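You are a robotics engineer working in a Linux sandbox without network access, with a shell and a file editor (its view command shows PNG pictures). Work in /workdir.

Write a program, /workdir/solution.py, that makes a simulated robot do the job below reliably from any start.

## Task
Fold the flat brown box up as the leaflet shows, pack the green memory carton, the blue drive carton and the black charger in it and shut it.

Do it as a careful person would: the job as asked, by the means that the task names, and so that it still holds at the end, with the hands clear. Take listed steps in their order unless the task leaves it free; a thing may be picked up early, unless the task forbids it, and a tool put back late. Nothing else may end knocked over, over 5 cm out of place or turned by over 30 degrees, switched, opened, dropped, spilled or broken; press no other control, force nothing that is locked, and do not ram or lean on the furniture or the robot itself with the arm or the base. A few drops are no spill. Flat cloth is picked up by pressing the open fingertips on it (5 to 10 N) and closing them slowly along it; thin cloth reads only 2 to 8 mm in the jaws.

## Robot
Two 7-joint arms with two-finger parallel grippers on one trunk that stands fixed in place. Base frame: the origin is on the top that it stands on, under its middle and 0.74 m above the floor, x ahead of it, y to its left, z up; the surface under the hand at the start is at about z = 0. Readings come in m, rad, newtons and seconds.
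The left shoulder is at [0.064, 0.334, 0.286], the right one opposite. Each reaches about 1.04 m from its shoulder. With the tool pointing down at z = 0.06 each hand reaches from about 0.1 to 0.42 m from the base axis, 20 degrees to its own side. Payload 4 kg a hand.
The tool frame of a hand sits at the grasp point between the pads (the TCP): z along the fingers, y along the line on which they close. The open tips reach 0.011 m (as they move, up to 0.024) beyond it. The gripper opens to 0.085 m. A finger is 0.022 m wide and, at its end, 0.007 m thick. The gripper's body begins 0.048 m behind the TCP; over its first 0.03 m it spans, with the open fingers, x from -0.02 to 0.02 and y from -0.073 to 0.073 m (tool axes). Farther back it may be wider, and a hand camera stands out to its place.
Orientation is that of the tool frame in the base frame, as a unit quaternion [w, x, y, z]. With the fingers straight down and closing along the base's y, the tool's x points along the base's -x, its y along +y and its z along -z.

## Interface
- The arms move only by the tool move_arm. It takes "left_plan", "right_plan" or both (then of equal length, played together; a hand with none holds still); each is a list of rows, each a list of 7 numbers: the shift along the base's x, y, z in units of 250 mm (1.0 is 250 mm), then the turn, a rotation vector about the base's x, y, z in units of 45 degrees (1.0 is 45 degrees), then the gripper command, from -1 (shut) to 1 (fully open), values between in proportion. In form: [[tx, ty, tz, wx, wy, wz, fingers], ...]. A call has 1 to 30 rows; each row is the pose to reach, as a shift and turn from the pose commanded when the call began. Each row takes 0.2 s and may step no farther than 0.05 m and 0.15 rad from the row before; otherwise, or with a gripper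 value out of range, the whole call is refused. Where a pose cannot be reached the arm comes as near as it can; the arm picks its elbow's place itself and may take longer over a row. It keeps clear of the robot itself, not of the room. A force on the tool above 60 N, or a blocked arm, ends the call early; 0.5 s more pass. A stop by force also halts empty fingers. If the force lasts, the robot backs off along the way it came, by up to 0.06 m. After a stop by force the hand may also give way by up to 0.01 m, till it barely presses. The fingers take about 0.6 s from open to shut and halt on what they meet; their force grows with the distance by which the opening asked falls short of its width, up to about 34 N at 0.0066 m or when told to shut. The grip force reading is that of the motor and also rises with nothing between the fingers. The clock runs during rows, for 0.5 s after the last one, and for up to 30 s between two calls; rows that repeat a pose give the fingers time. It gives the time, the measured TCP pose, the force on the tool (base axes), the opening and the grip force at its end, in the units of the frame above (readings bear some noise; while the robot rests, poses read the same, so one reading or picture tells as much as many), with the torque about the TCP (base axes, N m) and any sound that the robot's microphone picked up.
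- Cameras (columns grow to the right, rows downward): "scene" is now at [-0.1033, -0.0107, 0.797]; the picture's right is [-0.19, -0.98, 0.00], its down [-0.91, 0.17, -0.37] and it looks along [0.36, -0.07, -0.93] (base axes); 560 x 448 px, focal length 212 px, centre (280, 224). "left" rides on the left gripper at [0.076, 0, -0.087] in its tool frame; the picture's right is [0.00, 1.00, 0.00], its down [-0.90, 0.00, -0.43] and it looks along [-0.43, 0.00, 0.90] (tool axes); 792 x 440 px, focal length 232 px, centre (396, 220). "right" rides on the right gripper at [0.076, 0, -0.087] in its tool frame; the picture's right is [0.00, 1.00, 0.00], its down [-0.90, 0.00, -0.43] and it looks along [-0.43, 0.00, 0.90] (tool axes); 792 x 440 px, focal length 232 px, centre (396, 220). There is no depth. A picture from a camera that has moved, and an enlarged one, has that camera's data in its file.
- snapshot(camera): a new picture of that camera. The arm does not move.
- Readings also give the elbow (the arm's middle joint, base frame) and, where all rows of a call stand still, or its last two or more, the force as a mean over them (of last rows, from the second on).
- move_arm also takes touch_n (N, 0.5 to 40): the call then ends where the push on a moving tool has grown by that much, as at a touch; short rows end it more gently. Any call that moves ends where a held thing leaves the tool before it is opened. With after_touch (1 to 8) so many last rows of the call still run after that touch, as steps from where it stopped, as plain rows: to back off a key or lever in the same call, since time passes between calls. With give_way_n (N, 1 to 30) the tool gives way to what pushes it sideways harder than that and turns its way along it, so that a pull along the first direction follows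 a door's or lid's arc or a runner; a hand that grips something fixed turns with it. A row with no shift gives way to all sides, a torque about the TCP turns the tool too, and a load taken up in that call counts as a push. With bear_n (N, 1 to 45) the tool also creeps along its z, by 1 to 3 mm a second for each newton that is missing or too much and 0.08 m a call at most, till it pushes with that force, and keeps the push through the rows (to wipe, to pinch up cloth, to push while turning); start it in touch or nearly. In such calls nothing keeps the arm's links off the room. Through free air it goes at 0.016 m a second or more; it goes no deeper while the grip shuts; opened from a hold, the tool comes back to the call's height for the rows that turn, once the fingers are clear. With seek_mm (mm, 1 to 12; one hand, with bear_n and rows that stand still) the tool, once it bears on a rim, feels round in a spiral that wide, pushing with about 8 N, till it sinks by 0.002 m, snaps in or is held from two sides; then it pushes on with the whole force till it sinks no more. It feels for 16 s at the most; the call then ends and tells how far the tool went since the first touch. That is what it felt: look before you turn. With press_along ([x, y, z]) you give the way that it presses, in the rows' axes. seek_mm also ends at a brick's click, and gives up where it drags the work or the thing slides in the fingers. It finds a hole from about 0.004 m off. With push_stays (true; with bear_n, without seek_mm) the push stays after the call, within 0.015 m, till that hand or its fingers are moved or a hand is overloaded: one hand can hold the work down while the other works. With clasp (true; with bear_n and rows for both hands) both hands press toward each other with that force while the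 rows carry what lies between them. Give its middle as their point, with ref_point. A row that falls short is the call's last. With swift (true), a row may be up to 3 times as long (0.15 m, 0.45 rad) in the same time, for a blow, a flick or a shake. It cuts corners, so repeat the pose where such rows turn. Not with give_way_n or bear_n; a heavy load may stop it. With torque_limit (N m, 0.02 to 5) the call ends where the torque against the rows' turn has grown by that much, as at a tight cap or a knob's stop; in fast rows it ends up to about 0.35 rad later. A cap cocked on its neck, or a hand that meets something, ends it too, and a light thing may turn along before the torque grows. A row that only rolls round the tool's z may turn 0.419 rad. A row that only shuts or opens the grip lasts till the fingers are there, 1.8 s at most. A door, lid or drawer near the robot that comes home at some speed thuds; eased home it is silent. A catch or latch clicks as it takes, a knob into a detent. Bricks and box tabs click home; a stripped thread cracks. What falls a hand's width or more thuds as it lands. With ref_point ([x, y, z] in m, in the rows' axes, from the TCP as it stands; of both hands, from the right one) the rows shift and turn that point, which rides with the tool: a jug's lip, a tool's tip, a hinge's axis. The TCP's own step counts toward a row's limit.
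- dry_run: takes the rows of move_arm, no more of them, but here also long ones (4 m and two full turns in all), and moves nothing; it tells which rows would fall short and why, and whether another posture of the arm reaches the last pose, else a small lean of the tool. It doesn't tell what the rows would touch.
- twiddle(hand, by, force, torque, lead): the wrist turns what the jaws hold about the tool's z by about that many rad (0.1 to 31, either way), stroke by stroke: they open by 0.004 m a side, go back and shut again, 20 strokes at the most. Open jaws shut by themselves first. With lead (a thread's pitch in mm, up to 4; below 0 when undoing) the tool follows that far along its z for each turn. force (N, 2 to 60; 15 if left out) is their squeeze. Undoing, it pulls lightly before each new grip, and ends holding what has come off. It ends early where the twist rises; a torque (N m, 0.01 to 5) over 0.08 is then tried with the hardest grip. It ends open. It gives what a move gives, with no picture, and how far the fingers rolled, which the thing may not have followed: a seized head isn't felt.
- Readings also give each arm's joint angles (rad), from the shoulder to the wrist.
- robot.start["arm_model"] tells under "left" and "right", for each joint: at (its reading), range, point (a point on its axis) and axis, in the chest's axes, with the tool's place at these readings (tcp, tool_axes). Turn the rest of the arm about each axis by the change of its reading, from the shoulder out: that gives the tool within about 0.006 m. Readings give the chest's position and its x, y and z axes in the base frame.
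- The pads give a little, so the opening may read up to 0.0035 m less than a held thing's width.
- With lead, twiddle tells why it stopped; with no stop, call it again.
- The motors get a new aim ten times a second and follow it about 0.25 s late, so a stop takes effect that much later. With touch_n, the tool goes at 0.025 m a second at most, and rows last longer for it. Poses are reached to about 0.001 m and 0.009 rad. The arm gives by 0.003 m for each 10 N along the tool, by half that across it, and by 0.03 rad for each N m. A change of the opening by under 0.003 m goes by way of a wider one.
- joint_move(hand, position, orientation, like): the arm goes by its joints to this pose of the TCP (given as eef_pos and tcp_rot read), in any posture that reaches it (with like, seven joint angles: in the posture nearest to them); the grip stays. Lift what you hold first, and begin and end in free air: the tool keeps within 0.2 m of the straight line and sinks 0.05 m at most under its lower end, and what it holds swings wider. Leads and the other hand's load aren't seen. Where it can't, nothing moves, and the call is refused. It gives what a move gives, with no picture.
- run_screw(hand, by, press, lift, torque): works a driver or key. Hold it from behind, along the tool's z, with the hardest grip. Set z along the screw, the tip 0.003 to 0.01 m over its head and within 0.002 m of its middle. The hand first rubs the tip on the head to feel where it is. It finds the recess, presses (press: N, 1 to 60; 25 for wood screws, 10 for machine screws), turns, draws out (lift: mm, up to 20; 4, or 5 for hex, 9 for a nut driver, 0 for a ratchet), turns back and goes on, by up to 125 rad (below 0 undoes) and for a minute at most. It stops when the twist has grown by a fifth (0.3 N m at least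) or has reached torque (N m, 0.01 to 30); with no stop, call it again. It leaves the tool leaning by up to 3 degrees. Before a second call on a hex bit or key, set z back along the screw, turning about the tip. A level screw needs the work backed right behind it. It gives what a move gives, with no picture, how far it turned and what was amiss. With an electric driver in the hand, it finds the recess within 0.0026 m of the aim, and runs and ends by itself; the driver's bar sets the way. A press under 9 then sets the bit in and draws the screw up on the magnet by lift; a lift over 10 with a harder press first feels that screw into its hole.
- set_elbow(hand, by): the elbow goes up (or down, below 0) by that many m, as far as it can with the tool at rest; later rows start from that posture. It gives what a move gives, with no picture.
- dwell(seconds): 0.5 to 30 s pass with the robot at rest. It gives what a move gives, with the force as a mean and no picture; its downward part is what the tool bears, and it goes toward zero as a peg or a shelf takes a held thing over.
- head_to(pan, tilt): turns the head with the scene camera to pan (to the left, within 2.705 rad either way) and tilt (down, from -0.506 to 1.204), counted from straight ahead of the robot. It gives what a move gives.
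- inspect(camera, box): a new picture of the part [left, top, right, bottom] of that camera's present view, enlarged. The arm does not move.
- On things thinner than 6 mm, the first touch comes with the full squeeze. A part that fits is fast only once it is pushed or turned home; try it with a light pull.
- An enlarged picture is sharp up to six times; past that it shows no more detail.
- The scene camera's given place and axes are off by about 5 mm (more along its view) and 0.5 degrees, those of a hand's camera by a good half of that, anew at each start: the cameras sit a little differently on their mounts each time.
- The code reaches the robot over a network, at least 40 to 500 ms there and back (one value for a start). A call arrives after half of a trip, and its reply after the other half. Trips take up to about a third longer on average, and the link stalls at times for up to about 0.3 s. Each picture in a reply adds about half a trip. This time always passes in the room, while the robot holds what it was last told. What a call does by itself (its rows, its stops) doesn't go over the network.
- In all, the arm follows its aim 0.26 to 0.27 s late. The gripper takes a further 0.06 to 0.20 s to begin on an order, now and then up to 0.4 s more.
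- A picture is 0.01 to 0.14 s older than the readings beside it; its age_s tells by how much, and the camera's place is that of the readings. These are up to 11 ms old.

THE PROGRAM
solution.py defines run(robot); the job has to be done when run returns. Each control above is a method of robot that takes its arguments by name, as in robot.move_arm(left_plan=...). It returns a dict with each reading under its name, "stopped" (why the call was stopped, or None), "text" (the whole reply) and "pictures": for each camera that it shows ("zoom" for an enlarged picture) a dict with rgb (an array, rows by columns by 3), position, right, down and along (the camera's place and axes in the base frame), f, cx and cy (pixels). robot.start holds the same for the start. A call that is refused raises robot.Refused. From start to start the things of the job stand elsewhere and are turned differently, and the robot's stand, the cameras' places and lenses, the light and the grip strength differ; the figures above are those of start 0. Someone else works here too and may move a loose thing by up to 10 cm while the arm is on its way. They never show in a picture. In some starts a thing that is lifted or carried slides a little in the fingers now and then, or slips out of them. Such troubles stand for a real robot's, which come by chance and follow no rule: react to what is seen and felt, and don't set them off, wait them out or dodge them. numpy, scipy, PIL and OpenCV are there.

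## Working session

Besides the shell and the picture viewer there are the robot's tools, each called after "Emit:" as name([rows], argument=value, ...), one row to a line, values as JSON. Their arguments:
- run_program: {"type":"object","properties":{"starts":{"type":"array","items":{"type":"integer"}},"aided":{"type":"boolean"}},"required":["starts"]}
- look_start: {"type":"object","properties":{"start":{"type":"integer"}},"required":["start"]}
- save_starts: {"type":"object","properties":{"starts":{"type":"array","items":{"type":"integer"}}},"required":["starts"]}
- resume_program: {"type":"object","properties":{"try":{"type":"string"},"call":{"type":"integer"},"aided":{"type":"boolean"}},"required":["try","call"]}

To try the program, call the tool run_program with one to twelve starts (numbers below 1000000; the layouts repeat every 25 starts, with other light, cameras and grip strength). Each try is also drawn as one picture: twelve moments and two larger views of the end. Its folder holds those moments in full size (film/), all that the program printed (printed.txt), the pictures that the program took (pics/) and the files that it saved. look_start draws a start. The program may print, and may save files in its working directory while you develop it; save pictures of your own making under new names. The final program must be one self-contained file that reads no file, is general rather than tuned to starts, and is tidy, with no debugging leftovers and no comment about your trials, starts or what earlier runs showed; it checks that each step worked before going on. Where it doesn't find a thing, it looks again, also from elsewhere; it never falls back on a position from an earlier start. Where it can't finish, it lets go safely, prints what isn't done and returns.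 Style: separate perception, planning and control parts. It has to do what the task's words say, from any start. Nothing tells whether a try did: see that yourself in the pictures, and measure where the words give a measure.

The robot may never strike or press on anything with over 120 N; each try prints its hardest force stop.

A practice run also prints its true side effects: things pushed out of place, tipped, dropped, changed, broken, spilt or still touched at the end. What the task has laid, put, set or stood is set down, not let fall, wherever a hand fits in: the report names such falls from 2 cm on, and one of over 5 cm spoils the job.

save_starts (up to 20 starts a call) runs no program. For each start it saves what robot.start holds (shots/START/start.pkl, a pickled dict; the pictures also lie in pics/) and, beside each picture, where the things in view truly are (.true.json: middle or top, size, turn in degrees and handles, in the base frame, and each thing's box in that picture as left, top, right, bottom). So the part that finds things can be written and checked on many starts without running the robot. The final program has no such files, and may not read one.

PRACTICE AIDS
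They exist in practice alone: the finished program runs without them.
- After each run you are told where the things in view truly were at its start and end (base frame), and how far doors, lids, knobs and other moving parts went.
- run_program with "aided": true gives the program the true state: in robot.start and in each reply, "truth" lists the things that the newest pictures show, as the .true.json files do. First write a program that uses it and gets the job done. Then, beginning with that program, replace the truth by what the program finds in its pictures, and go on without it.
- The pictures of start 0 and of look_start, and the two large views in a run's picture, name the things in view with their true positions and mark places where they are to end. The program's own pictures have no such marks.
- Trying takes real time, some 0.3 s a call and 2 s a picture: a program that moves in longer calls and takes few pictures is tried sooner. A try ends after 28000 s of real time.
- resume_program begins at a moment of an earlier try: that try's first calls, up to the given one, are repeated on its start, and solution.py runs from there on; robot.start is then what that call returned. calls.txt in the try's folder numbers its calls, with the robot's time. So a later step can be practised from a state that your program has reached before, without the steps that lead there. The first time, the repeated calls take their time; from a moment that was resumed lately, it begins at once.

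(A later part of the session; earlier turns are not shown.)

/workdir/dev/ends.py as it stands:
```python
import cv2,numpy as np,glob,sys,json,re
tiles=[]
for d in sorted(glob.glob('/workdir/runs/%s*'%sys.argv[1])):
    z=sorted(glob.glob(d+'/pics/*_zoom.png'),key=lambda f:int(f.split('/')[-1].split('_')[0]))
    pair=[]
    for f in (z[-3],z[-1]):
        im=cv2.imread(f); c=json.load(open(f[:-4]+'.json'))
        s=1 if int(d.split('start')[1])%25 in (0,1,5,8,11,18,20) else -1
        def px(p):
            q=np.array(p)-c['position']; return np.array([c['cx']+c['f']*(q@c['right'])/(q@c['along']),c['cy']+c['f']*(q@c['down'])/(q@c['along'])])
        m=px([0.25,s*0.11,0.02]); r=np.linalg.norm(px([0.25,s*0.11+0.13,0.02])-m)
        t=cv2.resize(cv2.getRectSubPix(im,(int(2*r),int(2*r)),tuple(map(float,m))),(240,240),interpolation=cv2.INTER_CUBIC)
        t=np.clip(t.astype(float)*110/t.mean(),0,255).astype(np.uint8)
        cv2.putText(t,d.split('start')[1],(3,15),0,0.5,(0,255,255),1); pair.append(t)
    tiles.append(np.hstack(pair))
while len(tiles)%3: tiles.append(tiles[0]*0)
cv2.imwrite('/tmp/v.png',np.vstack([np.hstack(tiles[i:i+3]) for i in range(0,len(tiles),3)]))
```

Emit:
run_program(starts=[703,705,707,708,710,711,713,715,720,723])

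```text
start 703: the program ran to its end; ended at 941 s after 448 calls; force stops 0; side effects: none; picture: runs/084_start703/film.png
truly, at the start (base frame, m): flat brown box middle [0.271, -0.031, 0.002], turned 80.0 degrees; green memory carton middle [0.016, -0.199, 0.009], turned -125.0 degrees; flat brown box inside top [0.269, -0.03, 0.003], turned 80.0 degrees; blue drive carton middle [0.168, -0.406, 0.009], turned -4.0 degrees; black charger middle [0.204, 0.31, 0.012], turned 174.0 degrees; flat brown box right front ear middle [0.383, 0.075, 0.002], turned to -0.0 degrees (shut 90.0, open 0.0); flat brown box inner wall middle [0.409, -0.055, 0.002], turned to -0.0 degrees (shut 90.0, open 0.0); flat brown box wall top middle [0.384, -0.051, 0.002], turned to -0.0 degrees (shut 90.0, open 0.0); flat brown box front wall middle [0.359, -0.046, 0.002], turned to -0.0 degrees (shut 90.0, open 0.0); flat brown box right side middle [0.293, 0.091, 0.002], turned to 0.0 degrees (shut 90.0, open 0.0); flat brown box left front ear middle [0.339, -0.169, 0.002], turned to -0.0 degrees (shut 90.0, open 0.0); flat brown box right back ear middle [0.205, 0.107, 0.002], turned to 0.0 degrees (shut 90.0, open 0.0); flat brown box back wall middle [0.183, -0.015, 0.002], turned to -0.0 degrees (shut 90.0, open 0.0); flat brown box left side middle [0.249, -0.153, 0.002], turned to 0.0 degrees (shut 90.0, open 0.0); screw rack middle [0.24, -0.605, 0.007], turned 90.0 degrees; flat brown box right lid wing middle [0.117, 0.112, 0.002], turned to 0.0 degrees (shut 90.0, open 0.0)
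truly, at the end (base frame, m): flat brown box middle [0.255, -0.124, 0.002], turned 1.0 degrees; flat brown box inside top [0.255, -0.123, 0.003], turned 1.0 degrees; flat brown box wall top middle [0.256, -0.188, 0.046], turned to 91.6 degrees (shut 90.0, open 0.0); flat brown box front wall middle [0.256, -0.191, 0.024], turned to 89.4 degrees (shut 90.0, open 0.0); flat brown box inner wall middle [0.256, -0.184, 0.024], turned to 87.5 degrees (shut 90.0, open 0.0); flat brown box lid flap middle [0.256, -0.18, 0.022], turned to 85.6 degrees (shut 90.0, open 0.0); flat brown box right side middle [0.356, -0.122, 0.024], turned to 89.8 degrees (shut 90.0, open 0.0); flat brown box right lid wing middle [0.35, -0.118, 0.026], turned to 96.0 degrees (shut 90.0, open 0.0); flat brown box lid middle [0.254, -0.119, 0.043], turned to 94.2 degrees (shut 90.0, open 0.0); flat brown box back wall middle [0.253, -0.057, 0.024], turned to 88.8 degrees (shut 90.0, open 0.0); flat brown box left lid wing middle [0.158, -0.123, 0.026], turned to 92.2 degrees (shut 90.0, open 0.0); flat brown box left side middle [0.153, -0.127, 0.024], turned to 89.6 degrees (shut 90.0, open 0.0); screw rack middle [0.24, -0.605, 0.007], turned 90.0 degrees; small screwdriver middle [0.12, -0.589, 0.076], turned 90.0 degrees; screwdriver stand middle [0.12, -0.59, 0.023], turned 90.0 degrees
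truly, parts that move: flat brown box right front ear turns from 90 (shut) to 0 (open) degrees: -0 at the start, -3.1 to 145.4 on the way, 89.6 at the end; flat brown box inner wall turns from 90 (shut) to 0 (open) degrees: -0 at the start, -5.9 to 109 on the way, 87.5 at the end; flat brown box wall top turns from 90 (shut) to 0 (open) degrees: -0 at the start, -0 to 99.1 on the way, 91.6 at the end; flat brown box front wall turns from 90 (shut) to 0 (open) degrees: -0 at the start, -0.1 to 90.9 on the way, 89.4 at the end; flat brown box right side turns from 90 (shut) to 0 (open) degrees: 0 at the start, 0 to 135.9 on the way, 89.8 at the end; flat brown box left front ear turns from 90 (shut) to 0 (open) degrees: -0 at the start, -4.1 to 145.1 on the way, 89.6 at the end; flat brown box right back ear turns from 90 (shut) to 0 (open) degrees: 0 at the start, -3.1 to 151.5 on the way, 89.5 at the end; flat brown box back wall turns from 90 (shut) to 0 (open) degrees: -0 at the start, -0.4 to 90.6 on the way, 88.8 at the end
fold the right lid wing: the right lid wing stands at 19 degrees
The box is folded, packed and shut.

start 705: the program ran to its end; ended at 1416 s after 705 calls; force stops 0; side effects: none; picture: runs/084_start705/film.png
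truly, at the start (base frame, m): flat brown box middle [0.161, -0.072, 0.002], turned -106.0 degrees; green memory carton middle [0.093, 0.216, 0.009], turned -78.0 degrees; flat brown box inside top [0.163, -0.072, 0.003], turned -106.0 degrees; blue drive carton middle [0.215, 0.265, 0.009], turned 70.0 degrees; black charger middle [0.239, -0.31, 0.012], turned 141.0 degrees; leaflet middle [0.534, 0.045, 0.133], turned -87.0 degrees; rubber stamp middle [0.56, -0.35, 0.039], turned -110.0 degrees; flat brown box lid flap middle [0.404, -0.143, 0.002], turned to 0.0 degrees (shut 90.0, open 0.0); hole punch lever middle [0.52, -0.491, 0.058], turned to -0.0 degrees (shut 0.0, open 16.0); flat brown box right lid wing middle [0.298, -0.23, 0.002], turned to 0.0 degrees (shut 90.0, open 0.0); flat brown box lid middle [0.327, -0.12, 0.002], turned to -0.0 degrees (shut 90.0, open 0.0); hole punch middle [0.53, -0.49, 0.019], turned -82.0 degrees; flat brown box left lid wing middle [0.362, -0.012, 0.002], turned to 0.0 degrees (shut 90.0, open 0.0); flat brown box left back ear middle [0.281, 0.022, 0.002], turned to 0.0 degrees (shut 90.0, open 0.0); flat brown box right back ear middle [0.211, -0.216, 0.002], turned to 0.0 degrees (shut 90.0, open 0.0); duct tape middle [0.53, 0.41, 0.024], turned -90.0 degrees
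truly, at the end (base frame, m): flat brown box middle [0.255, 0.119, 0.002], turned 179.0 degrees; green memory carton middle [0.07, 0.285, 0.009], turned -78.0 degrees; flat brown box inside top [0.255, 0.118, 0.003], turned 179.0 degrees; blue drive carton middle [0.3, 0.375, 0.009], turned 90.0 degrees; black charger middle [0.301, 0.446, 0.012], turned 90.0 degrees; flat brown box wall top middle [0.257, 0.183, 0.047], turned to 89.9 degrees (shut 90.0, open 0.0); flat brown box front wall middle [0.257, 0.186, 0.024], turned to 89.4 degrees (shut 90.0, open 0.0); flat brown box inner wall middle [0.256, 0.179, 0.024], turned to 89.1 degrees (shut 90.0, open 0.0); flat brown box lid flap middle [0.252, -0.074, 0.128], turned to 54.9 degrees (shut 90.0, open 0.0); flat brown box left side middle [0.357, 0.118, 0.024], turned to 90.2 degrees (shut 90.0, open 0.0); flat brown box left lid wing middle [0.349, -0.021, 0.085], turned to 91.7 degrees (shut 90.0, open 0.0); rubber stamp middle [0.56, -0.35, 0.039], turned -110.0 degrees; duct tape middle [0.53, 0.41, 0.024], turned -90.0 degrees; flat brown box left back ear middle [0.33, 0.055, 0.024], turned to 89.7 degrees (shut 90.0, open 0.0); flat brown box lid middle [0.253, -0.028, 0.071], turned to -0.2 degrees (shut 90.0, open 0.0); leaflet middle [0.534, 0.045, 0.133], turned -87.0 degrees
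truly, parts that move: flat brown box lid flap turns from 90 (shut) to 0 (open) degrees: 0 at the start, 0 to 111.8 on the way, 54.9 at the end; hole punch lever turns from 0 (shut) to 16 (open) degrees: -0 at the start, -0 to -0 on the way, -0 at the end; flat brown box right lid wing turns from 90 (shut) to 0 (open) degrees: 0 at the start, 0 to 154.5 on the way, 91 at the end; flat brown box lid turns from 90 (shut) to 0 (open) degrees: -0 at the start, -0.2 to 4 on the way, -0.2 at the end; flat brown box left lid wing turns from 90 (shut) to 0 (open) degrees: 0 at the start, 0 to 155.7 on the way, 91.7 at the end; flat brown box left back ear turns from 90 (shut) to 0 (open) degrees: 0 at the start, -0.2 to 154.4 on the way, 89.7 at the end; flat brown box right back ear turns from 90 (shut) to 0 (open) degrees: 0 at the start, -6.4 to 146 on the way, 85 at the end; flat brown box back wall turns from 90 (shut) to 0 (open) degrees: -0 at the start, -0.2 to 40.9 on the way, 40.5 at the end
clear the bench: the fingers did not get a square grip on the green memory carton
clear the bench: the green memory carton is nowhere to be seen
clear the bench: the green memory carton is nowhere to be seen
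clear the bench: the green memory carton is nowhere to be seen
clear the bench: the green memory carton is nowhere to be seen
fold up the left side: the green memory carton is nowhere to be seen
fold up the left side: the green memory carton is nowhere to be seen
fold up the right side: the green memory carton is nowhere to be seen
fold up the right side: the green memory carton is nowhere to be seen
fold up the right side: the green memory carton is nowhere to be seen
raise the front wall: the green memory carton is nowhere to be seen
raise the front wall: the green memory carton is nowhere to be seen
pack the green memory carton: no way to reach the top of the green memory carton
pack the green memory carton: no way to reach the top of the green memory carton
pack the green memory carton: no way to reach the top of the green memory carton
pack the green memory carton: the green memory carton is nowhere to be seen
pack the green memory carton: the green memory carton is nowhere to be seen
pack the green memory carton: no way to reach the top of the green memory carton
Not done: pack the green memory carton; pack the blue drive carton; pack the black charger; shut the lid.

start 707: the program ran to its end; ended at 1051 s after 452 calls; force stops 0; side effects: none; picture: runs/084_start707/film.png
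truly, at the start (base frame, m): flat brown box middle [0.209, 0.06, 0.002], turned 96.0 degrees; green memory carton middle [0.183, -0.207, 0.009], turned -156.0 degrees; flat brown box inside top [0.207, 0.06, 0.003], turned 96.0 degrees; blue drive carton middle [0.061, -0.209, 0.009], turned -80.0 degrees; black charger middle [0.19, 0.451, 0.012], turned -146.0 degrees; flat brown box right front ear middle [0.287, 0.193, 0.002], turned to -0.0 degrees (shut 90.0, open 0.0); flat brown box left front ear middle [0.313, -0.053, 0.002], turned to -0.0 degrees (shut 90.0, open 0.0); flat brown box inner wall middle [0.349, 0.075, 0.002], turned to -0.0 degrees (shut 90.0, open 0.0); flat brown box wall top middle [0.324, 0.072, 0.002], turned to -0.0 degrees (shut 90.0, open 0.0); flat brown box front wall middle [0.298, 0.07, 0.002], turned to -0.0 degrees (shut 90.0, open 0.0); flat brown box left side middle [0.222, -0.063, 0.002], turned to 0.0 degrees (shut 90.0, open 0.0); flat brown box right side middle [0.196, 0.184, 0.002], turned to 0.0 degrees (shut 90.0, open 0.0); flat brown box left back ear middle [0.134, -0.072, 0.002], turned to 0.0 degrees (shut 90.0, open 0.0)
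truly, at the end (base frame, m): flat brown box middle [0.254, -0.115, 0.002], turned 1.0 degrees; flat brown box inside top [0.254, -0.114, 0.003], turned 1.0 degrees; flat brown box wall top middle [0.255, -0.179, 0.047], turned to 89.0 degrees (shut 90.0, open 0.0); flat brown box front wall middle [0.255, -0.182, 0.024], turned to 89.3 degrees (shut 90.0, open 0.0); flat brown box lid flap middle [0.255, -0.171, 0.027], turned to 86.3 degrees (shut 90.0, open 0.0); flat brown box inner wall middle [0.255, -0.175, 0.025], turned to 90.1 degrees (shut 90.0, open 0.0); flat brown box right lid wing middle [0.35, -0.109, 0.029], turned to 93.5 degrees (shut 90.0, open 0.0); flat brown box right side middle [0.355, -0.114, 0.024], turned to 90.2 degrees (shut 90.0, open 0.0); flat brown box lid middle [0.254, -0.108, 0.046], turned to 93.3 degrees (shut 90.0, open 0.0); flat brown box back wall middle [0.253, -0.048, 0.024], turned to 87.2 degrees (shut 90.0, open 0.0); flat brown box left lid wing middle [0.157, -0.112, 0.029], turned to 91.9 degrees (shut 90.0, open 0.0); flat brown box left side middle [0.152, -0.117, 0.024], turned to 89.5 degrees (shut 90.0, open 0.0); screw rack middle [0.19, -0.455, 0.007], turned 90.0 degrees; screwdriver stand middle [0.07, -0.44, 0.023], turned 90.0 degrees
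truly, parts that move: flat brown box right front ear turns from 90 (shut) to 0 (open) degrees: -0 at the start, -9.2 to 147 on the way, 89.6 at the end; flat brown box left front ear turns from 90 (shut) to 0 (open) degrees: -0 at the start, -0.5 to 147.7 on the way, 89.6 at the end; flat brown box inner wall turns from 90 (shut) to 0 (open) degrees: -0 at the start, -6.4 to 107.6 on the way, 90.1 at the end; flat brown box wall top turns from 90 (shut) to 0 (open) degrees: -0 at the start, -0 to 99 on the way, 89 at the end; flat brown box front wall turns from 90 (shut) to 0 (open) degrees: -0 at the start, -0.1 to 93 on the way, 89.3 at the end; flat brown box left side turns from 90 (shut) to 0 (open) degrees: 0 at the start, 0 to 134.4 on the way, 89.5 at the end; flat brown box right side turns from 90 (shut) to 0 (open) degrees: 0 at the start, 0 to 138.8 on the way, 90.2 at the end; flat brown box left back ear turns from 90 (shut) to 0 (open) degrees: 0 at the start, -0.5 to 148.3 on the way, 89.4 at the end
fold up the back wall: the back wall stands at -0 degrees
The box is folded, packed and shut.

start 708: the program ran to its end; ended at 924 s after 457 calls; force stops 0; side effects: none; picture: runs/084_start708/film.png
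truly, at the start (base frame, m): flat brown box middle [0.146, -0.141, 0.002], turned -87.0 degrees; green memory carton middle [0.13, 0.224, 0.009], turned -96.0 degrees; flat brown box inside top [0.148, -0.141, 0.003], turned -87.0 degrees; blue drive carton middle [0.181, 0.129, 0.009], turned 79.0 degrees; black charger middle [0.203, -0.407, 0.012], turned 162.0 degrees; hole punch lever middle [0.52, -0.592, 0.058], turned to -0.0 degrees (shut 0.0, open 16.0); rubber stamp middle [0.56, -0.45, 0.039], turned -110.0 degrees; leaflet middle [0.529, -0.175, 0.133], turned -91.0 degrees; hole punch middle [0.53, -0.59, 0.019], turned -82.0 degrees; flat brown box lid flap middle [0.399, -0.129, 0.002], turned to 0.0 degrees (shut 90.0, open 0.0); flat brown box left lid wing middle [0.317, -0.019, 0.002], turned to 0.0 degrees (shut 90.0, open 0.0); flat brown box right lid wing middle [0.327, -0.246, 0.002], turned to 0.0 degrees (shut 90.0, open 0.0); flat brown box lid middle [0.319, -0.133, 0.002], turned to -0.0 degrees (shut 90.0, open 0.0); flat brown box right back ear middle [0.241, -0.261, 0.002], turned to 0.0 degrees (shut 90.0, open 0.0); duct tape middle [0.53, 0.31, 0.024], turned -90.0 degrees; flat brown box left back ear middle [0.229, -0.013, 0.002], turned to 0.0 degrees (shut 90.0, open 0.0)
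truly, at the end (base frame, m): flat brown box middle [0.253, 0.122, 0.002], turned -180.0 degrees; flat brown box inside top [0.253, 0.12, 0.003], turned -180.0 degrees; flat brown box wall top middle [0.253, 0.186, 0.047], turned to 90.0 degrees (shut 90.0, open 0.0); leaflet middle [0.529, -0.175, 0.133], turned -91.0 degrees; flat brown box front wall middle [0.253, 0.189, 0.024], turned to 89.3 degrees (shut 90.0, open 0.0); flat brown box inner wall middle [0.253, 0.182, 0.024], turned to 89.1 degrees (shut 90.0, open 0.0); flat brown box left side middle [0.354, 0.122, 0.024], turned to 89.9 degrees (shut 90.0, open 0.0); flat brown box left lid wing middle [0.349, 0.119, 0.026], turned to 94.0 degrees (shut 90.0, open 0.0); small screwdriver middle [0.231, 0.439, 0.076], turned -90.0 degrees; flat brown box lid middle [0.253, 0.117, 0.043], turned to 93.4 degrees (shut 90.0, open 0.0); duct tape middle [0.53, 0.31, 0.024], turned -90.0 degrees; screwdriver stand middle [0.23, 0.44, 0.023], turned -90.0 degrees; flat brown box back wall middle [0.253, 0.055, 0.024], turned to 89.6 degrees (shut 90.0, open 0.0); flat brown box right lid wing middle [0.156, 0.118, 0.026], turned to 90.3 degrees (shut 90.0, open 0.0); flat brown box right side middle [0.151, 0.122, 0.024], turned to 89.5 degrees (shut 90.0, open 0.0); rubber stamp middle [0.56, -0.45, 0.039], turned -110.0 degrees
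truly, parts that move: hole punch lever turns from 0 (shut) to 16 (open) degrees: -0 at the start, -0 to -0 on the way, -0 at the end; flat brown box lid flap turns from 90 (shut) to 0 (open) degrees: 0 at the start, 0 to 110.8 on the way, 86.6 at the end; flat brown box left lid wing turns from 90 (shut) to 0 (open) degrees: 0 at the start, -0.2 to 159.5 on the way, 94 at the end; flat brown box right lid wing turns from 90 (shut) to 0 (open) degrees: 0 at the start, -0.1 to 153.5 on the way, 90.3 at the end; flat brown box lid turns from 90 (shut) to 0 (open) degrees: -0 at the start, -0.2 to 93.4 on the way, 93.4 at the end; flat brown box right back ear turns from 90 (shut) to 0 (open) degrees: 0 at the start, -3.9 to 149.8 on the way, 89.5 at the end; flat brown box left back ear turns from 90 (shut) to 0 (open) degrees: 0 at the start, -6.4 to 150.3 on the way, 89.5 at the end; flat brown box back wall turns from 90 (shut) to 0 (open) degrees: -0 at the start, -0.2 to 90.6 on the way, 89.6 at the end
The box is folded, packed and shut.

start 710: the program ran to its end; ended at 875 s after 429 calls; force stops 0; side effects: none; picture: runs/084_start710/film.png
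truly, at the start (base frame, m): flat brown box middle [0.187, -0.035, 0.002], turned 119.0 degrees; green memory carton middle [0.323, -0.254, 0.009], turned -123.0 degrees; flat brown box inside top [0.186, -0.036, 0.003], turned 119.0 degrees; blue drive carton middle [0.181, -0.281, 0.009], turned 126.0 degrees; black charger middle [0.18, 0.222, 0.012], turned -168.0 degrees; bracket screw middle [0.24, -0.557, 0.014], turned 90.0 degrees; flat brown box left front ear middle [0.327, -0.1, 0.002], turned to -0.0 degrees (shut 90.0, open 0.0); flat brown box inner wall middle [0.31, 0.032, 0.002], turned to 0.0 degrees (shut 90.0, open 0.0); bracket screw middle [0.24, -0.589, 0.014], turned 90.0 degrees; flat brown box wall top middle [0.288, 0.02, 0.002], turned to -0.0 degrees (shut 90.0, open 0.0); screw rack middle [0.24, -0.605, 0.007], turned 90.0 degrees; bracket screw middle [0.24, -0.621, 0.014], turned 90.0 degrees; small screwdriver middle [0.12, -0.589, 0.076], turned 90.0 degrees; flat brown box front wall middle [0.265, 0.008, 0.002], turned to -0.0 degrees (shut 90.0, open 0.0); bracket screw middle [0.24, -0.653, 0.014], turned 90.0 degrees
truly, at the end (base frame, m): flat brown box middle [0.252, -0.121, 0.002], turned 2.0 degrees; flat brown box inside top [0.252, -0.119, 0.003], turned 2.0 degrees; flat brown box wall top middle [0.254, -0.185, 0.047], turned to 88.8 degrees (shut 90.0, open 0.0); flat brown box front wall middle [0.254, -0.188, 0.024], turned to 89.3 degrees (shut 90.0, open 0.0); flat brown box inner wall middle [0.254, -0.181, 0.025], turned to 90.3 degrees (shut 90.0, open 0.0); flat brown box lid flap middle [0.254, -0.176, 0.022], turned to 84.6 degrees (shut 90.0, open 0.0); flat brown box right side middle [0.353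, -0.118, 0.024], turned to 90.1 degrees (shut 90.0, open 0.0); flat brown box right lid wing middle [0.348, -0.114, 0.026], turned to 93.2 degrees (shut 90.0, open 0.0); flat brown box lid middle [0.252, -0.114, 0.043], turned to 95.1 degrees (shut 90.0, open 0.0); flat brown box back wall middle [0.25, -0.054, 0.024], turned to 88.0 degrees (shut 90.0, open 0.0); flat brown box left lid wing middle [0.156, -0.119, 0.026], turned to 92.9 degrees (shut 90.0, open 0.0); flat brown box left side middle [0.15, -0.124, 0.024], turned to 89.7 degrees (shut 90.0, open 0.0); screw rack middle [0.24, -0.605, 0.007], turned 90.0 degrees; small screwdriver middle [0.12, -0.589, 0.076], turned 90.0 degrees; screwdriver stand middle [0.12, -0.59, 0.023], turned 90.0 degrees
truly, parts that move: flat brown box left front ear turns from 90 (shut) to 0 (open) degrees: -0 at the start, -1.4 to 147 on the way, 89.6 at the end; flat brown box inner wall turns from 90 (shut) to 0 (open) degrees: 0 at the start, -5.3 to 107.6 on the way, 90.3 at the end; flat brown box wall top turns from 90 (shut) to 0 (open) degrees: -0 at the start, -0 to 98.8 on the way, 88.8 at the end; flat brown box front wall turns from 90 (shut) to 0 (open) degrees: -0 at the start, -0.1 to 91.2 on the way, 89.3 at the end; flat brown box left side turns from 90 (shut) to 0 (open) degrees: 0 at the start, 0 to 135 on the way, 89.7 at the end; flat brown box left back ear turns from 90 (shut) to 0 (open) degrees: 0 at the start, -1.4 to 153 on the way, 89.4 at the end; flat brown box right front ear turns from 90 (shut) to 0 (open) degrees: -0 at the start, -6.3 to 145.5 on the way, 89.6 at the end; flat brown box left lid wing turns from 90 (shut) to 0 (open) degrees: 0 at the start, 0 to 157.4 on the way, 92.9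 at the end
The box is folded, packed and shut.

start 711: the program ran to its end; ended at 831 s after 443 calls; force stops 0; side effects: none; picture: runs/084_start711/film.png
truly, at the start (base frame, m): flat brown box middle [0.129, -0.001, 0.002], turned -89.0 degrees; green memory carton middle [0.195, 0.257, 0.009], turned 5.0 degrees; flat brown box inside top [0.13, -0.001, 0.003], turned -89.0 degrees; blue drive carton middle [0.322, 0.243, 0.009], turned 108.0 degrees; black charger middle [0.229, -0.298, 0.012], turned -104.0 degrees; leaflet middle [0.531, -0.038, 0.133], turned -89.0 degrees; duct tape middle [0.53, 0.41, 0.024], turned -90.0 degrees; flat brown box lid flap middle [0.382, 0.001, 0.002], turned to 0.0 degrees (shut 90.0, open 0.0); flat brown box right lid wing middle [0.306, -0.114, 0.002], turned to 0.0 degrees (shut 90.0, open 0.0); flat brown box lid middle [0.302, 0.0, 0.002], turned to -0.0 degrees (shut 90.0, open 0.0); flat brown box right back ear middle [0.219, -0.125, 0.002], turned to 0.0 degrees (shut 90.0, open 0.0); rubber stamp middle [0.56, -0.35, 0.039], turned -110.0 degrees; flat brown box back wall middle [0.218, -0.001, 0.002], turned to -0.0 degrees (shut 90.0, open 0.0); flat brown box left lid wing middle [0.304, 0.114, 0.002], turned to 0.0 degrees (shut 90.0, open 0.0); flat brown box right side middle [0.13, -0.126, 0.002], turned to 0.0 degrees (shut 90.0, open 0.0); flat brown box left back ear middle [0.216, 0.123, 0.002], turned to 0.0 degrees (shut 90.0, open 0.0)
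truly, at the end (base frame, m): flat brown box inside top [0.253, 0.119, 0.003], turned 180.0 degrees; flat brown box wall top middle [0.253, 0.184, 0.046], turned to 92.0 degrees (shut 90.0, open 0.0); flat brown box front wall middle [0.253, 0.188, 0.024], turned to 89.4 degrees (shut 90.0, open 0.0); flat brown box inner wall middle [0.253, 0.181, 0.024], turned to 87.1 degrees (shut 90.0, open 0.0); flat brown box lid flap middle [0.253, 0.176, 0.026], turned to 85.8 degrees (shut 90.0, open 0.0); flat brown box left lid wing middle [0.349, 0.116, 0.029], turned to 93.3 degrees (shut 90.0, open 0.0); flat brown box left side middle [0.354, 0.12, 0.024], turned to 90.0 degrees (shut 90.0, open 0.0); flat brown box lid middle [0.253, 0.114, 0.045], turned to 93.8 degrees (shut 90.0, open 0.0); rubber stamp middle [0.56, -0.35, 0.039], turned -110.0 degrees; duct tape middle [0.53, 0.41, 0.024], turned -90.0 degrees; flat brown box back wall middle [0.252, 0.053, 0.024], turned to 87.3 degrees (shut 90.0, open 0.0); leaflet middle [0.531, -0.038, 0.133], turned -89.0 degrees; flat brown box right lid wing middle [0.157, 0.117, 0.029], turned to 93.7 degrees (shut 90.0, open 0.0); hole punch lever middle [0.52, -0.492, 0.058], turned to -0.0 degrees (shut 0.0, open 16.0); flat brown box right side middle [0.151, 0.121, 0.024], turned to 89.5 degrees (shut 90.0, open 0.0); small screwdriver middle [0.231, 0.539, 0.076], turned -90.0 degrees
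truly, parts that move: flat brown box lid flap turns from 90 (shut) to 0 (open) degrees: 0 at the start, 0 to 113.5 on the way, 85.8 at the end; flat brown box right lid wing turns from 90 (shut) to 0 (open) degrees: 0 at the start, 0 to 159.1 on the way, 93.7 at the end; flat brown box lid turns from 90 (shut) to 0 (open) degrees: -0 at the start, -0.2 to 93.8 on the way, 93.8 at the end; flat brown box right back ear turns from 90 (shut) to 0 (open) degrees: 0 at the start, -6.2 to 150.1 on the way, 89.4 at the end; flat brown box back wall turns from 90 (shut) to 0 (open) degrees: -0 at the start, -0.4 to 90.6 on the way, 87.3 at the end; flat brown box left lid wing turns from 90 (shut) to 0 (open) degrees: 0 at the start, 0 to 158.6 on the way, 93.3 at the end; flat brown box right side turns from 90 (shut) to 0 (open) degrees: 0 at the start, 0 to 137.4 on the way, 89.5 at the end; flat brown box left back ear turns from 90 (shut) to 0 (open) degrees: 0 at the start, -3.8 to 148.9 on the way, 89.4 at the end
The box is folded, packed and shut.

start 713: the program ran to its end; ended at 937 s after 430 calls; force stops 0; side effects: none; picture: runs/084_start713/film.png
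truly, at the start (base frame, m): flat brown box middle [0.218, 0.1, 0.002], turned 119.0 degrees; green memory carton middle [0.207, -0.195, 0.009], turned -79.0 degrees; flat brown box inside top [0.217, 0.099, 0.003], turned 119.0 degrees; blue drive carton middle [0.007, -0.196, 0.009], turned 171.0 degrees; black charger middle [0.209, 0.35, 0.012], turned 156.0 degrees; flat brown box left front ear middle [0.359, 0.037, 0.002], turned to -0.0 degrees (shut 90.0, open 0.0); flat brown box left side middle [0.279, -0.008, 0.002], turned to 0.0 degrees (shut 90.0, open 0.0); flat brown box left back ear middle [0.201, -0.051, 0.002], turned to 0.0 degrees (shut 90.0, open 0.0); flat brown box front wall middle [0.296, 0.144, 0.002], turned to -0.0 degrees (shut 90.0, open 0.0); flat brown box wall top middle [0.319, 0.156, 0.002], turned to -0.0 degrees (shut 90.0, open 0.0); flat brown box inner wall middle [0.341, 0.169, 0.002], turned to -0.0 degrees (shut 90.0, open 0.0); flat brown box left lid wing middle [0.12, -0.085, 0.002], turned to 0.0 degrees (shut 90.0, open 0.0)
truly, at the end (base frame, m): flat brown box inside top [0.253, -0.117, 0.003], turned 1.0 degrees; flat brown box wall top middle [0.254, -0.183, 0.047], turned to 90.3 degrees (shut 90.0, open 0.0); flat brown box front wall middle [0.254, -0.186, 0.024], turned to 89.4 degrees (shut 90.0, open 0.0); flat brown box inner wall middle [0.254, -0.179, 0.024], turned to 88.9 degrees (shut 90.0, open 0.0); flat brown box lid flap middle [0.254, -0.174, 0.022], turned to 83.7 degrees (shut 90.0, open 0.0); flat brown box right side middle [0.354, -0.118, 0.024], turned to 90.1 degrees (shut 90.0, open 0.0); flat brown box right lid wing middle [0.348, -0.113, 0.026], turned to 95.5 degrees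 (shut 90.0, open 0.0); flat brown box lid middle [0.253, -0.112, 0.043], turned to 95.7 degrees (shut 90.0, open 0.0); flat brown box back wall middle [0.252, -0.052, 0.024], turned to 87.4 degrees (shut 90.0, open 0.0); flat brown box left lid wing middle [0.156, -0.115, 0.026], turned to 91.2 degrees (shut 90.0, open 0.0); flat brown box left side middle [0.151, -0.12, 0.024], turned to 89.7 degrees (shut 90.0, open 0.0); screw rack middle [0.19, -0.455, 0.007], turned 90.0 degrees; screwdriver stand middle [0.07, -0.44, 0.023], turned 90.0 degrees
truly, parts that move: flat brown box left front ear turns from 90 (shut) to 0 (open) degrees: -0 at the start, -4.9 to 151.6 on the way, 89.6 at the end; flat brown box left side turns from 90 (shut) to 0 (open) degrees: 0 at the start, -0.1 to 136.8 on the way, 89.7 at the end; flat brown box left back ear turns from 90 (shut) to 0 (open) degrees: 0 at the start, -4.9 to 151.4 on the way, 89.4 at the end; flat brown box front wall turns from 90 (shut) to 0 (open) degrees: -0 at the start, -0.1 to 91.4 on the way, 89.4 at the end; flat brown box wall top turns from 90 (shut) to 0 (open) degrees: -0 at the start, -0 to 98.7 on the way, 90.3 at the end; flat brown box inner wall turns from 90 (shut) to 0 (open) degrees: -0 at the start, -6.2 to 109.3 on the way, 88.9 at the end; flat brown box left lid wing turns from 90 (shut) to 0 (open) degrees: 0 at the start, 0 to 154.6 on the way, 91.2 at the end; flat brown box right front ear turns from 90 (shut) to 0 (open) degrees: -0 at the start, -5.9 to 150.9 on the way, 89.6 at the end
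The box is folded, packed and shut.

start 715: the program ran to its end; ended at 871 s after 436 calls; force stops 0; side effects: none; picture: runs/084_start715/film.png
truly, at the start (base frame, m): flat brown box middle [0.277, -0.064, 0.002], turned 74.0 degrees; green memory carton middle [0.294, -0.275, 0.009], turned 73.0 degrees; flat brown box inside top [0.276, -0.064, 0.003], turned 74.0 degrees; blue drive carton middle [0.194, -0.353, 0.009], turned 105.0 degrees; black charger middle [0.104, 0.192, 0.012], turned -105.0 degrees; flat brown box inner wall middle [0.412, -0.103, 0.002], turned to -0.0 degrees (shut 90.0, open 0.0); flat brown box right front ear middle [0.399, 0.03, 0.002], turned to -0.0 degrees (shut 90.0, open 0.0); flat brown box wall top middle [0.388, -0.096, 0.002], turned to -0.0 degrees (shut 90.0, open 0.0); flat brown box front wall middle [0.363, -0.089, 0.002], turned to -0.0 degrees (shut 90.0, open 0.0); screw rack middle [0.24, -0.605, 0.007], turned 90.0 degrees; small screwdriver middle [0.119, -0.589, 0.076], turned 90.0 degrees; flat brown box right side middle [0.311, 0.055, 0.002], turned to 0.0 degrees (shut 90.0, open 0.0); flat brown box left front ear middle [0.332, -0.209, 0.002], turned to -0.0 degrees (shut 90.0, open 0.0); screwdriver stand middle [0.12, -0.59, 0.023], turned 90.0 degrees
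truly, at the end (base frame, m): flat brown box inside top [0.253, -0.117, 0.003], turned 1.0 degrees; flat brown box wall top middle [0.254, -0.182, 0.047], turned to 84.2 degrees (shut 90.0, open 0.0); flat brown box front wall middle [0.255, -0.186, 0.024], turned to 89.4 degrees (shut 90.0, open 0.0); flat brown box inner wall middle [0.254, -0.179, 0.025], turned to 94.9 degrees (shut 90.0, open 0.0); flat brown box lid flap middle [0.254, -0.174, 0.027], turned to 86.3 degrees (shut 90.0, open 0.0); flat brown box right lid wing middle [0.349, -0.112, 0.029], turned to 92.9 degrees (shut 90.0, open 0.0); flat brown box right side middle [0.354, -0.117, 0.024], turned to 90.2 degrees (shut 90.0, open 0.0); flat brown box lid middle [0.253, -0.112, 0.046], turned to 93.3 degrees (shut 90.0, open 0.0); flat brown box back wall middle [0.252, -0.051, 0.024], turned to 87.2 degrees (shut 90.0, open 0.0); flat brown box left lid wing middle [0.157, -0.117, 0.029], turned to 94.0 degrees (shut 90.0, open 0.0); flat brown box left side middle [0.151, -0.121, 0.024], turned to 89.5 degrees (shut 90.0, open 0.0); screw rack middle [0.24, -0.605, 0.007], turned 90.0 degrees; small screwdriver middle [0.119, -0.589, 0.076], turned 90.0 degrees; screwdriver stand middle [0.12, -0.59, 0.023], turned 90.0 degrees
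truly, parts that move: flat brown box inner wall turns from 90 (shut) to 0 (open) degrees: -0 at the start, -7.1 to 109.3 on the way, 94.9 at the end; flat brown box right front ear turns from 90 (shut) to 0 (open) degrees: -0 at the start, -2.4 to 148.8 on the way, 89.6 at the end; flat brown box wall top turns from 90 (shut) to 0 (open) degrees: -0 at the start, -0 to 98.4 on the way, 84.2 at the end; flat brown box front wall turns from 90 (shut) to 0 (open) degrees: -0 at the start, -0.1 to 92.7 on the way, 89.4 at the end; flat brown box right side turns from 90 (shut) to 0 (open) degrees: 0 at the start, -0.1 to 135.5 on the way, 90.2 at the end; flat brown box left front ear turns from 90 (shut) to 0 (open) degrees: -0 at the start, -2.2 to 147.6 on the way, 89.6 at the end; flat brown box left side turns from 90 (shut) to 0 (open) degrees: 0 at the start, 0 to 135.5 on the way, 89.5 at the end; flat brown box left back ear turns from 90 (shut) to 0 (open) degrees: 0 at the start, -2.2 to 149.5 on the way, 89.4 at the end
The box is folded, packed and shut.

start 720: the program ran to its end; ended at 1026 s after 441 calls; force stops 0; side effects: none; picture: runs/084_start720/film.png
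truly, at the start (base frame, m): flat brown box middle [0.142, 0.035, 0.002], turned -89.0 degrees; green memory carton middle [0.276, 0.434, 0.009], turned 126.0 degrees; flat brown box inside top [0.144, 0.035, 0.003], turned -89.0 degrees; blue drive carton middle [0.285, 0.317, 0.009], turned 18.0 degrees; black charger middle [0.027, -0.154, 0.012], turned -66.0 degrees; leaflet middle [0.533, 0.099, 0.133], turned -92.0 degrees; flat brown box lid flap middle [0.395, 0.039, 0.002], turned to 0.0 degrees (shut 90.0, open 0.0); flat brown box lid middle [0.316, 0.038, 0.002], turned to -0.0 degrees (shut 90.0, open 0.0); flat brown box left lid wing middle [0.317, 0.151, 0.002], turned to 0.0 degrees (shut 90.0, open 0.0); duct tape middle [0.53, 0.51, 0.024], turned -90.0 degrees; flat brown box right lid wing middle [0.32, -0.076, 0.002], turned to 0.0 degrees (shut 90.0, open 0.0); flat brown box back wall middle [0.232, 0.036, 0.002], turned to -0.0 degrees (shut 90.0, open 0.0); small screwdriver middle [0.231, 0.639, 0.076], turned -90.0 degrees; flat brown box left back ear middle [0.229, 0.16, 0.002], turned to 0.0 degrees (shut 90.0, open 0.0); flat brown box right back ear middle [0.233, -0.088, 0.002], turned to 0.0 degrees (shut 90.0, open 0.0); flat brown box left side middle [0.14, 0.159, 0.002], turned to 0.0 degrees (shut 90.0, open 0.0)
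truly, at the end (base frame, m): flat brown box middle [0.254, 0.12, 0.002], turned 179.0 degrees; flat brown box inside top [0.254, 0.118, 0.003], turned 179.0 degrees; flat brown box wall top middle [0.254, 0.184, 0.047], turned to 88.8 degrees (shut 90.0, open 0.0); flat brown box front wall middle [0.255, 0.187, 0.024], turned to 89.3 degrees (shut 90.0, open 0.0); flat brown box inner wall middle [0.254, 0.18, 0.025], turned to 90.3 degrees (shut 90.0, open 0.0); flat brown box left side middle [0.355, 0.118, 0.024], turned to 89.9 degrees (shut 90.0, open 0.0); flat brown box left lid wing middle [0.35, 0.115, 0.026], turned to 90.3 degrees (shut 90.0, open 0.0); hole punch lever middle [0.52, -0.392, 0.058], turned to -0.0 degrees (shut 0.0, open 16.0); flat brown box lid middle [0.253, 0.115, 0.043], turned to 93.3 degrees (shut 90.0, open 0.0); leaflet middle [0.534, 0.099, 0.133], turned -92.0 degrees; rubber stamp middle [0.56, -0.25, 0.039], turned -110.0 degrees; hole punch middle [0.53, -0.39, 0.019], turned -82.0 degrees; flat brown box back wall middle [0.253, 0.053, 0.024], turned to 89.8 degrees (shut 90.0, open 0.0); flat brown box right lid wing middle [0.157, 0.118, 0.026], turned to 93.0 degrees (shut 90.0, open 0.0); flat brown box right side middle [0.152, 0.121, 0.024], turned to 89.5 degrees (shut 90.0, open 0.0); duct tape middle [0.53, 0.51, 0.024], turned -90.0 degrees
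truly, parts that move: flat brown box lid flap turns from 90 (shut) to 0 (open) degrees: 0 at the start, 0 to 112.5 on the way, 86.8 at the end; flat brown box lid turns from 90 (shut) to 0 (open) degrees: -0 at the start, -0.3 to 93.3 on the way, 93.3 at the end; flat brown box left lid wing turns from 90 (shut) to 0 (open) degrees: 0 at the start, 0 to 153.1 on the way, 90.3 at the end; flat brown box right lid wing turns from 90 (shut) to 0 (open) degrees: 0 at the start, 0 to 157.3 on the way, 93 at the end; flat brown box back wall turns from 90 (shut) to 0 (open) degrees: -0 at the start, -0.1 to 90.6 on the way, 89.8 at the end; flat brown box left back ear turns from 90 (shut) to 0 (open) degrees: 0 at the start, -0.2 to 153.4 on the way, 89.9 at the end; flat brown box right back ear turns from 90 (shut) to 0 (open) degrees: 0 at the start, -6.1 to 148.1 on the way, 89.5 at the end; flat brown box left side turns from 90 (shut) to 0 (open) degrees: 0 at the start, 0 to 134.2 on the way, 89.9 at the end
pack the blue drive carton: a move was stopped: stopped in row 14 (left hand): the held thing left the tool; the commanded pose is now the measured one
The box is folded, packed and shut.

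start 723: the program ran to its end; ended at 837 s after 430 calls; force stops 0; side effects: none; picture: runs/084_start723/film.png
truly, at the start (base frame, m): flat brown box middle [0.21, -0.06, 0.002], turned 79.0 degrees; green memory carton middle [0.32, -0.363, 0.009], turned 100.0 degrees; flat brown box inside top [0.209, -0.06, 0.003], turned 79.0 degrees; blue drive carton middle [0.106, -0.227, 0.009], turned -110.0 degrees; black charger middle [0.153, 0.234, 0.012], turned 75.0 degrees; flat brown box right front ear middle [0.325, 0.043, 0.002], turned to -0.0 degrees (shut 90.0, open 0.0); flat brown box inner wall middle [0.348, -0.088, 0.002], turned to 0.0 degrees (shut 90.0, open 0.0); flat brown box wall top middle [0.323, -0.083, 0.002], turned to -0.0 degrees (shut 90.0, open 0.0); flat brown box front wall middle [0.298, -0.078, 0.002], turned to -0.0 degrees (shut 90.0, open 0.0); flat brown box right side middle [0.235, 0.062, 0.002], turned to 0.0 degrees (shut 90.0, open 0.0); flat brown box left front ear middle [0.276, -0.2, 0.002], turned to -0.0 degrees (shut 90.0, open 0.0); flat brown box right back ear middle [0.148, 0.079, 0.002], turned to 0.0 degrees (shut 90.0, open 0.0); flat brown box back wall middle [0.123, -0.042, 0.002], turned to -0.0 degrees (shut 90.0, open 0.0); flat brown box left side middle [0.186, -0.182, 0.002], turned to 0.0 degrees (shut 90.0, open 0.0); small screwdriver middle [0.12, -0.589, 0.076], turned 90.0 degrees; flat brown box left back ear middle [0.099, -0.164, 0.002], turned to 0.0 degrees (shut 90.0, open 0.0)
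truly, at the end (base frame, m): flat brown box inside top [0.25, -0.117, 0.003], turned 1.0 degrees; flat brown box wall top middle [0.251, -0.182, 0.047], turned to 89.1 degrees (shut 90.0, open 0.0); flat brown box front wall middle [0.251, -0.185, 0.024], turned to 89.3 degrees (shut 90.0, open 0.0); flat brown box inner wall middle [0.251, -0.178, 0.025], turned to 90.0 degrees (shut 90.0, open 0.0); flat brown box lid flap middle [0.251, -0.174, 0.025], turned to 85.5 degrees (shut 90.0, open 0.0); flat brown box right side middle [0.351, -0.117, 0.024], turned to 90.1 degrees (shut 90.0, open 0.0); flat brown box right lid wing middle [0.347, -0.113, 0.028], turned to 90.6 degrees (shut 90.0, open 0.0); flat brown box lid middle [0.25, -0.111, 0.045], turned to 94.1 degrees (shut 90.0, open 0.0); flat brown box back wall middle [0.249, -0.051, 0.024], turned to 87.3 degrees (shut 90.0, open 0.0); flat brown box left lid wing middle [0.154, -0.115, 0.028], turned to 92.5 degrees (shut 90.0, open 0.0); flat brown box left side middle [0.148, -0.12, 0.024], turned to 89.5 degrees (shut 90.0, open 0.0); screw rack middle [0.24, -0.605, 0.007], turned 90.0 degrees; small screwdriver middle [0.12, -0.589, 0.076], turned 90.0 degrees; screwdriver stand middle [0.12, -0.59, 0.023], turned 90.0 degrees
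truly, parts that move: flat brown box right front ear turns from 90 (shut) to 0 (open) degrees: -0 at the start, -8.9 to 148.9 on the way, 89.6 at the end; flat brown box inner wall turns from 90 (shut) to 0 (open) degrees: 0 at the start, -5.3 to 107.9 on the way, 90 at the end; flat brown box wall top turns from 90 (shut) to 0 (open) degrees: -0 at the start, -0 to 99 on the way, 89.1 at the end; flat brown box front wall turns from 90 (shut) to 0 (open) degrees: -0 at the start, -0.1 to 90.8 on the way, 89.3 at the end; flat brown box right side turns from 90 (shut) to 0 (open) degrees: 0 at the start, 0 to 138.7 on the way, 90.1 at the end; flat brown box left front ear turns from 90 (shut) to 0 (open) degrees: -0 at the start, -5.5 to 148.3 on the way, 89.6 at the end; flat brown box right back ear turns from 90 (shut) to 0 (open) degrees: 0 at the start, -8.9 to 151.1 on the way, 89.4 at the end; flat brown box back wall turns from 90 (shut) to 0 (open) degrees: -0 at the start, -0.3 to 90.6 on the way, 87.3 at the end
The box is folded, packed and shut.
```

```bash
cd /workdir && cmp main.py solution.py && cmp solution.py runs/084_start703/solution.py && echo same; timeout 25 python3 dev/ends.py 084
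```

```text
same
```

View /tmp/v.png

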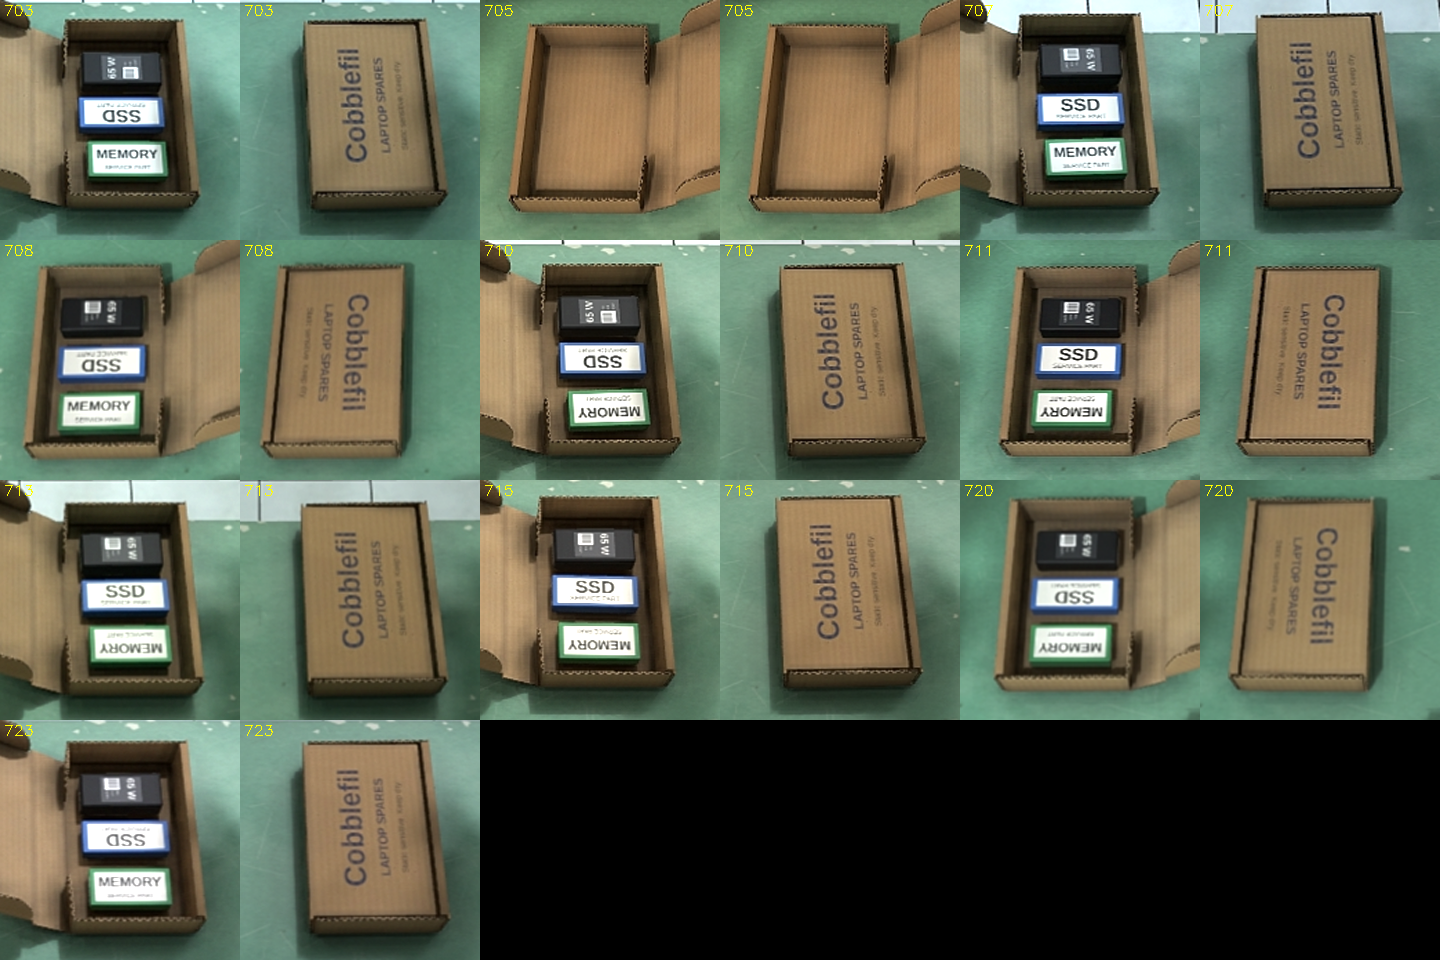

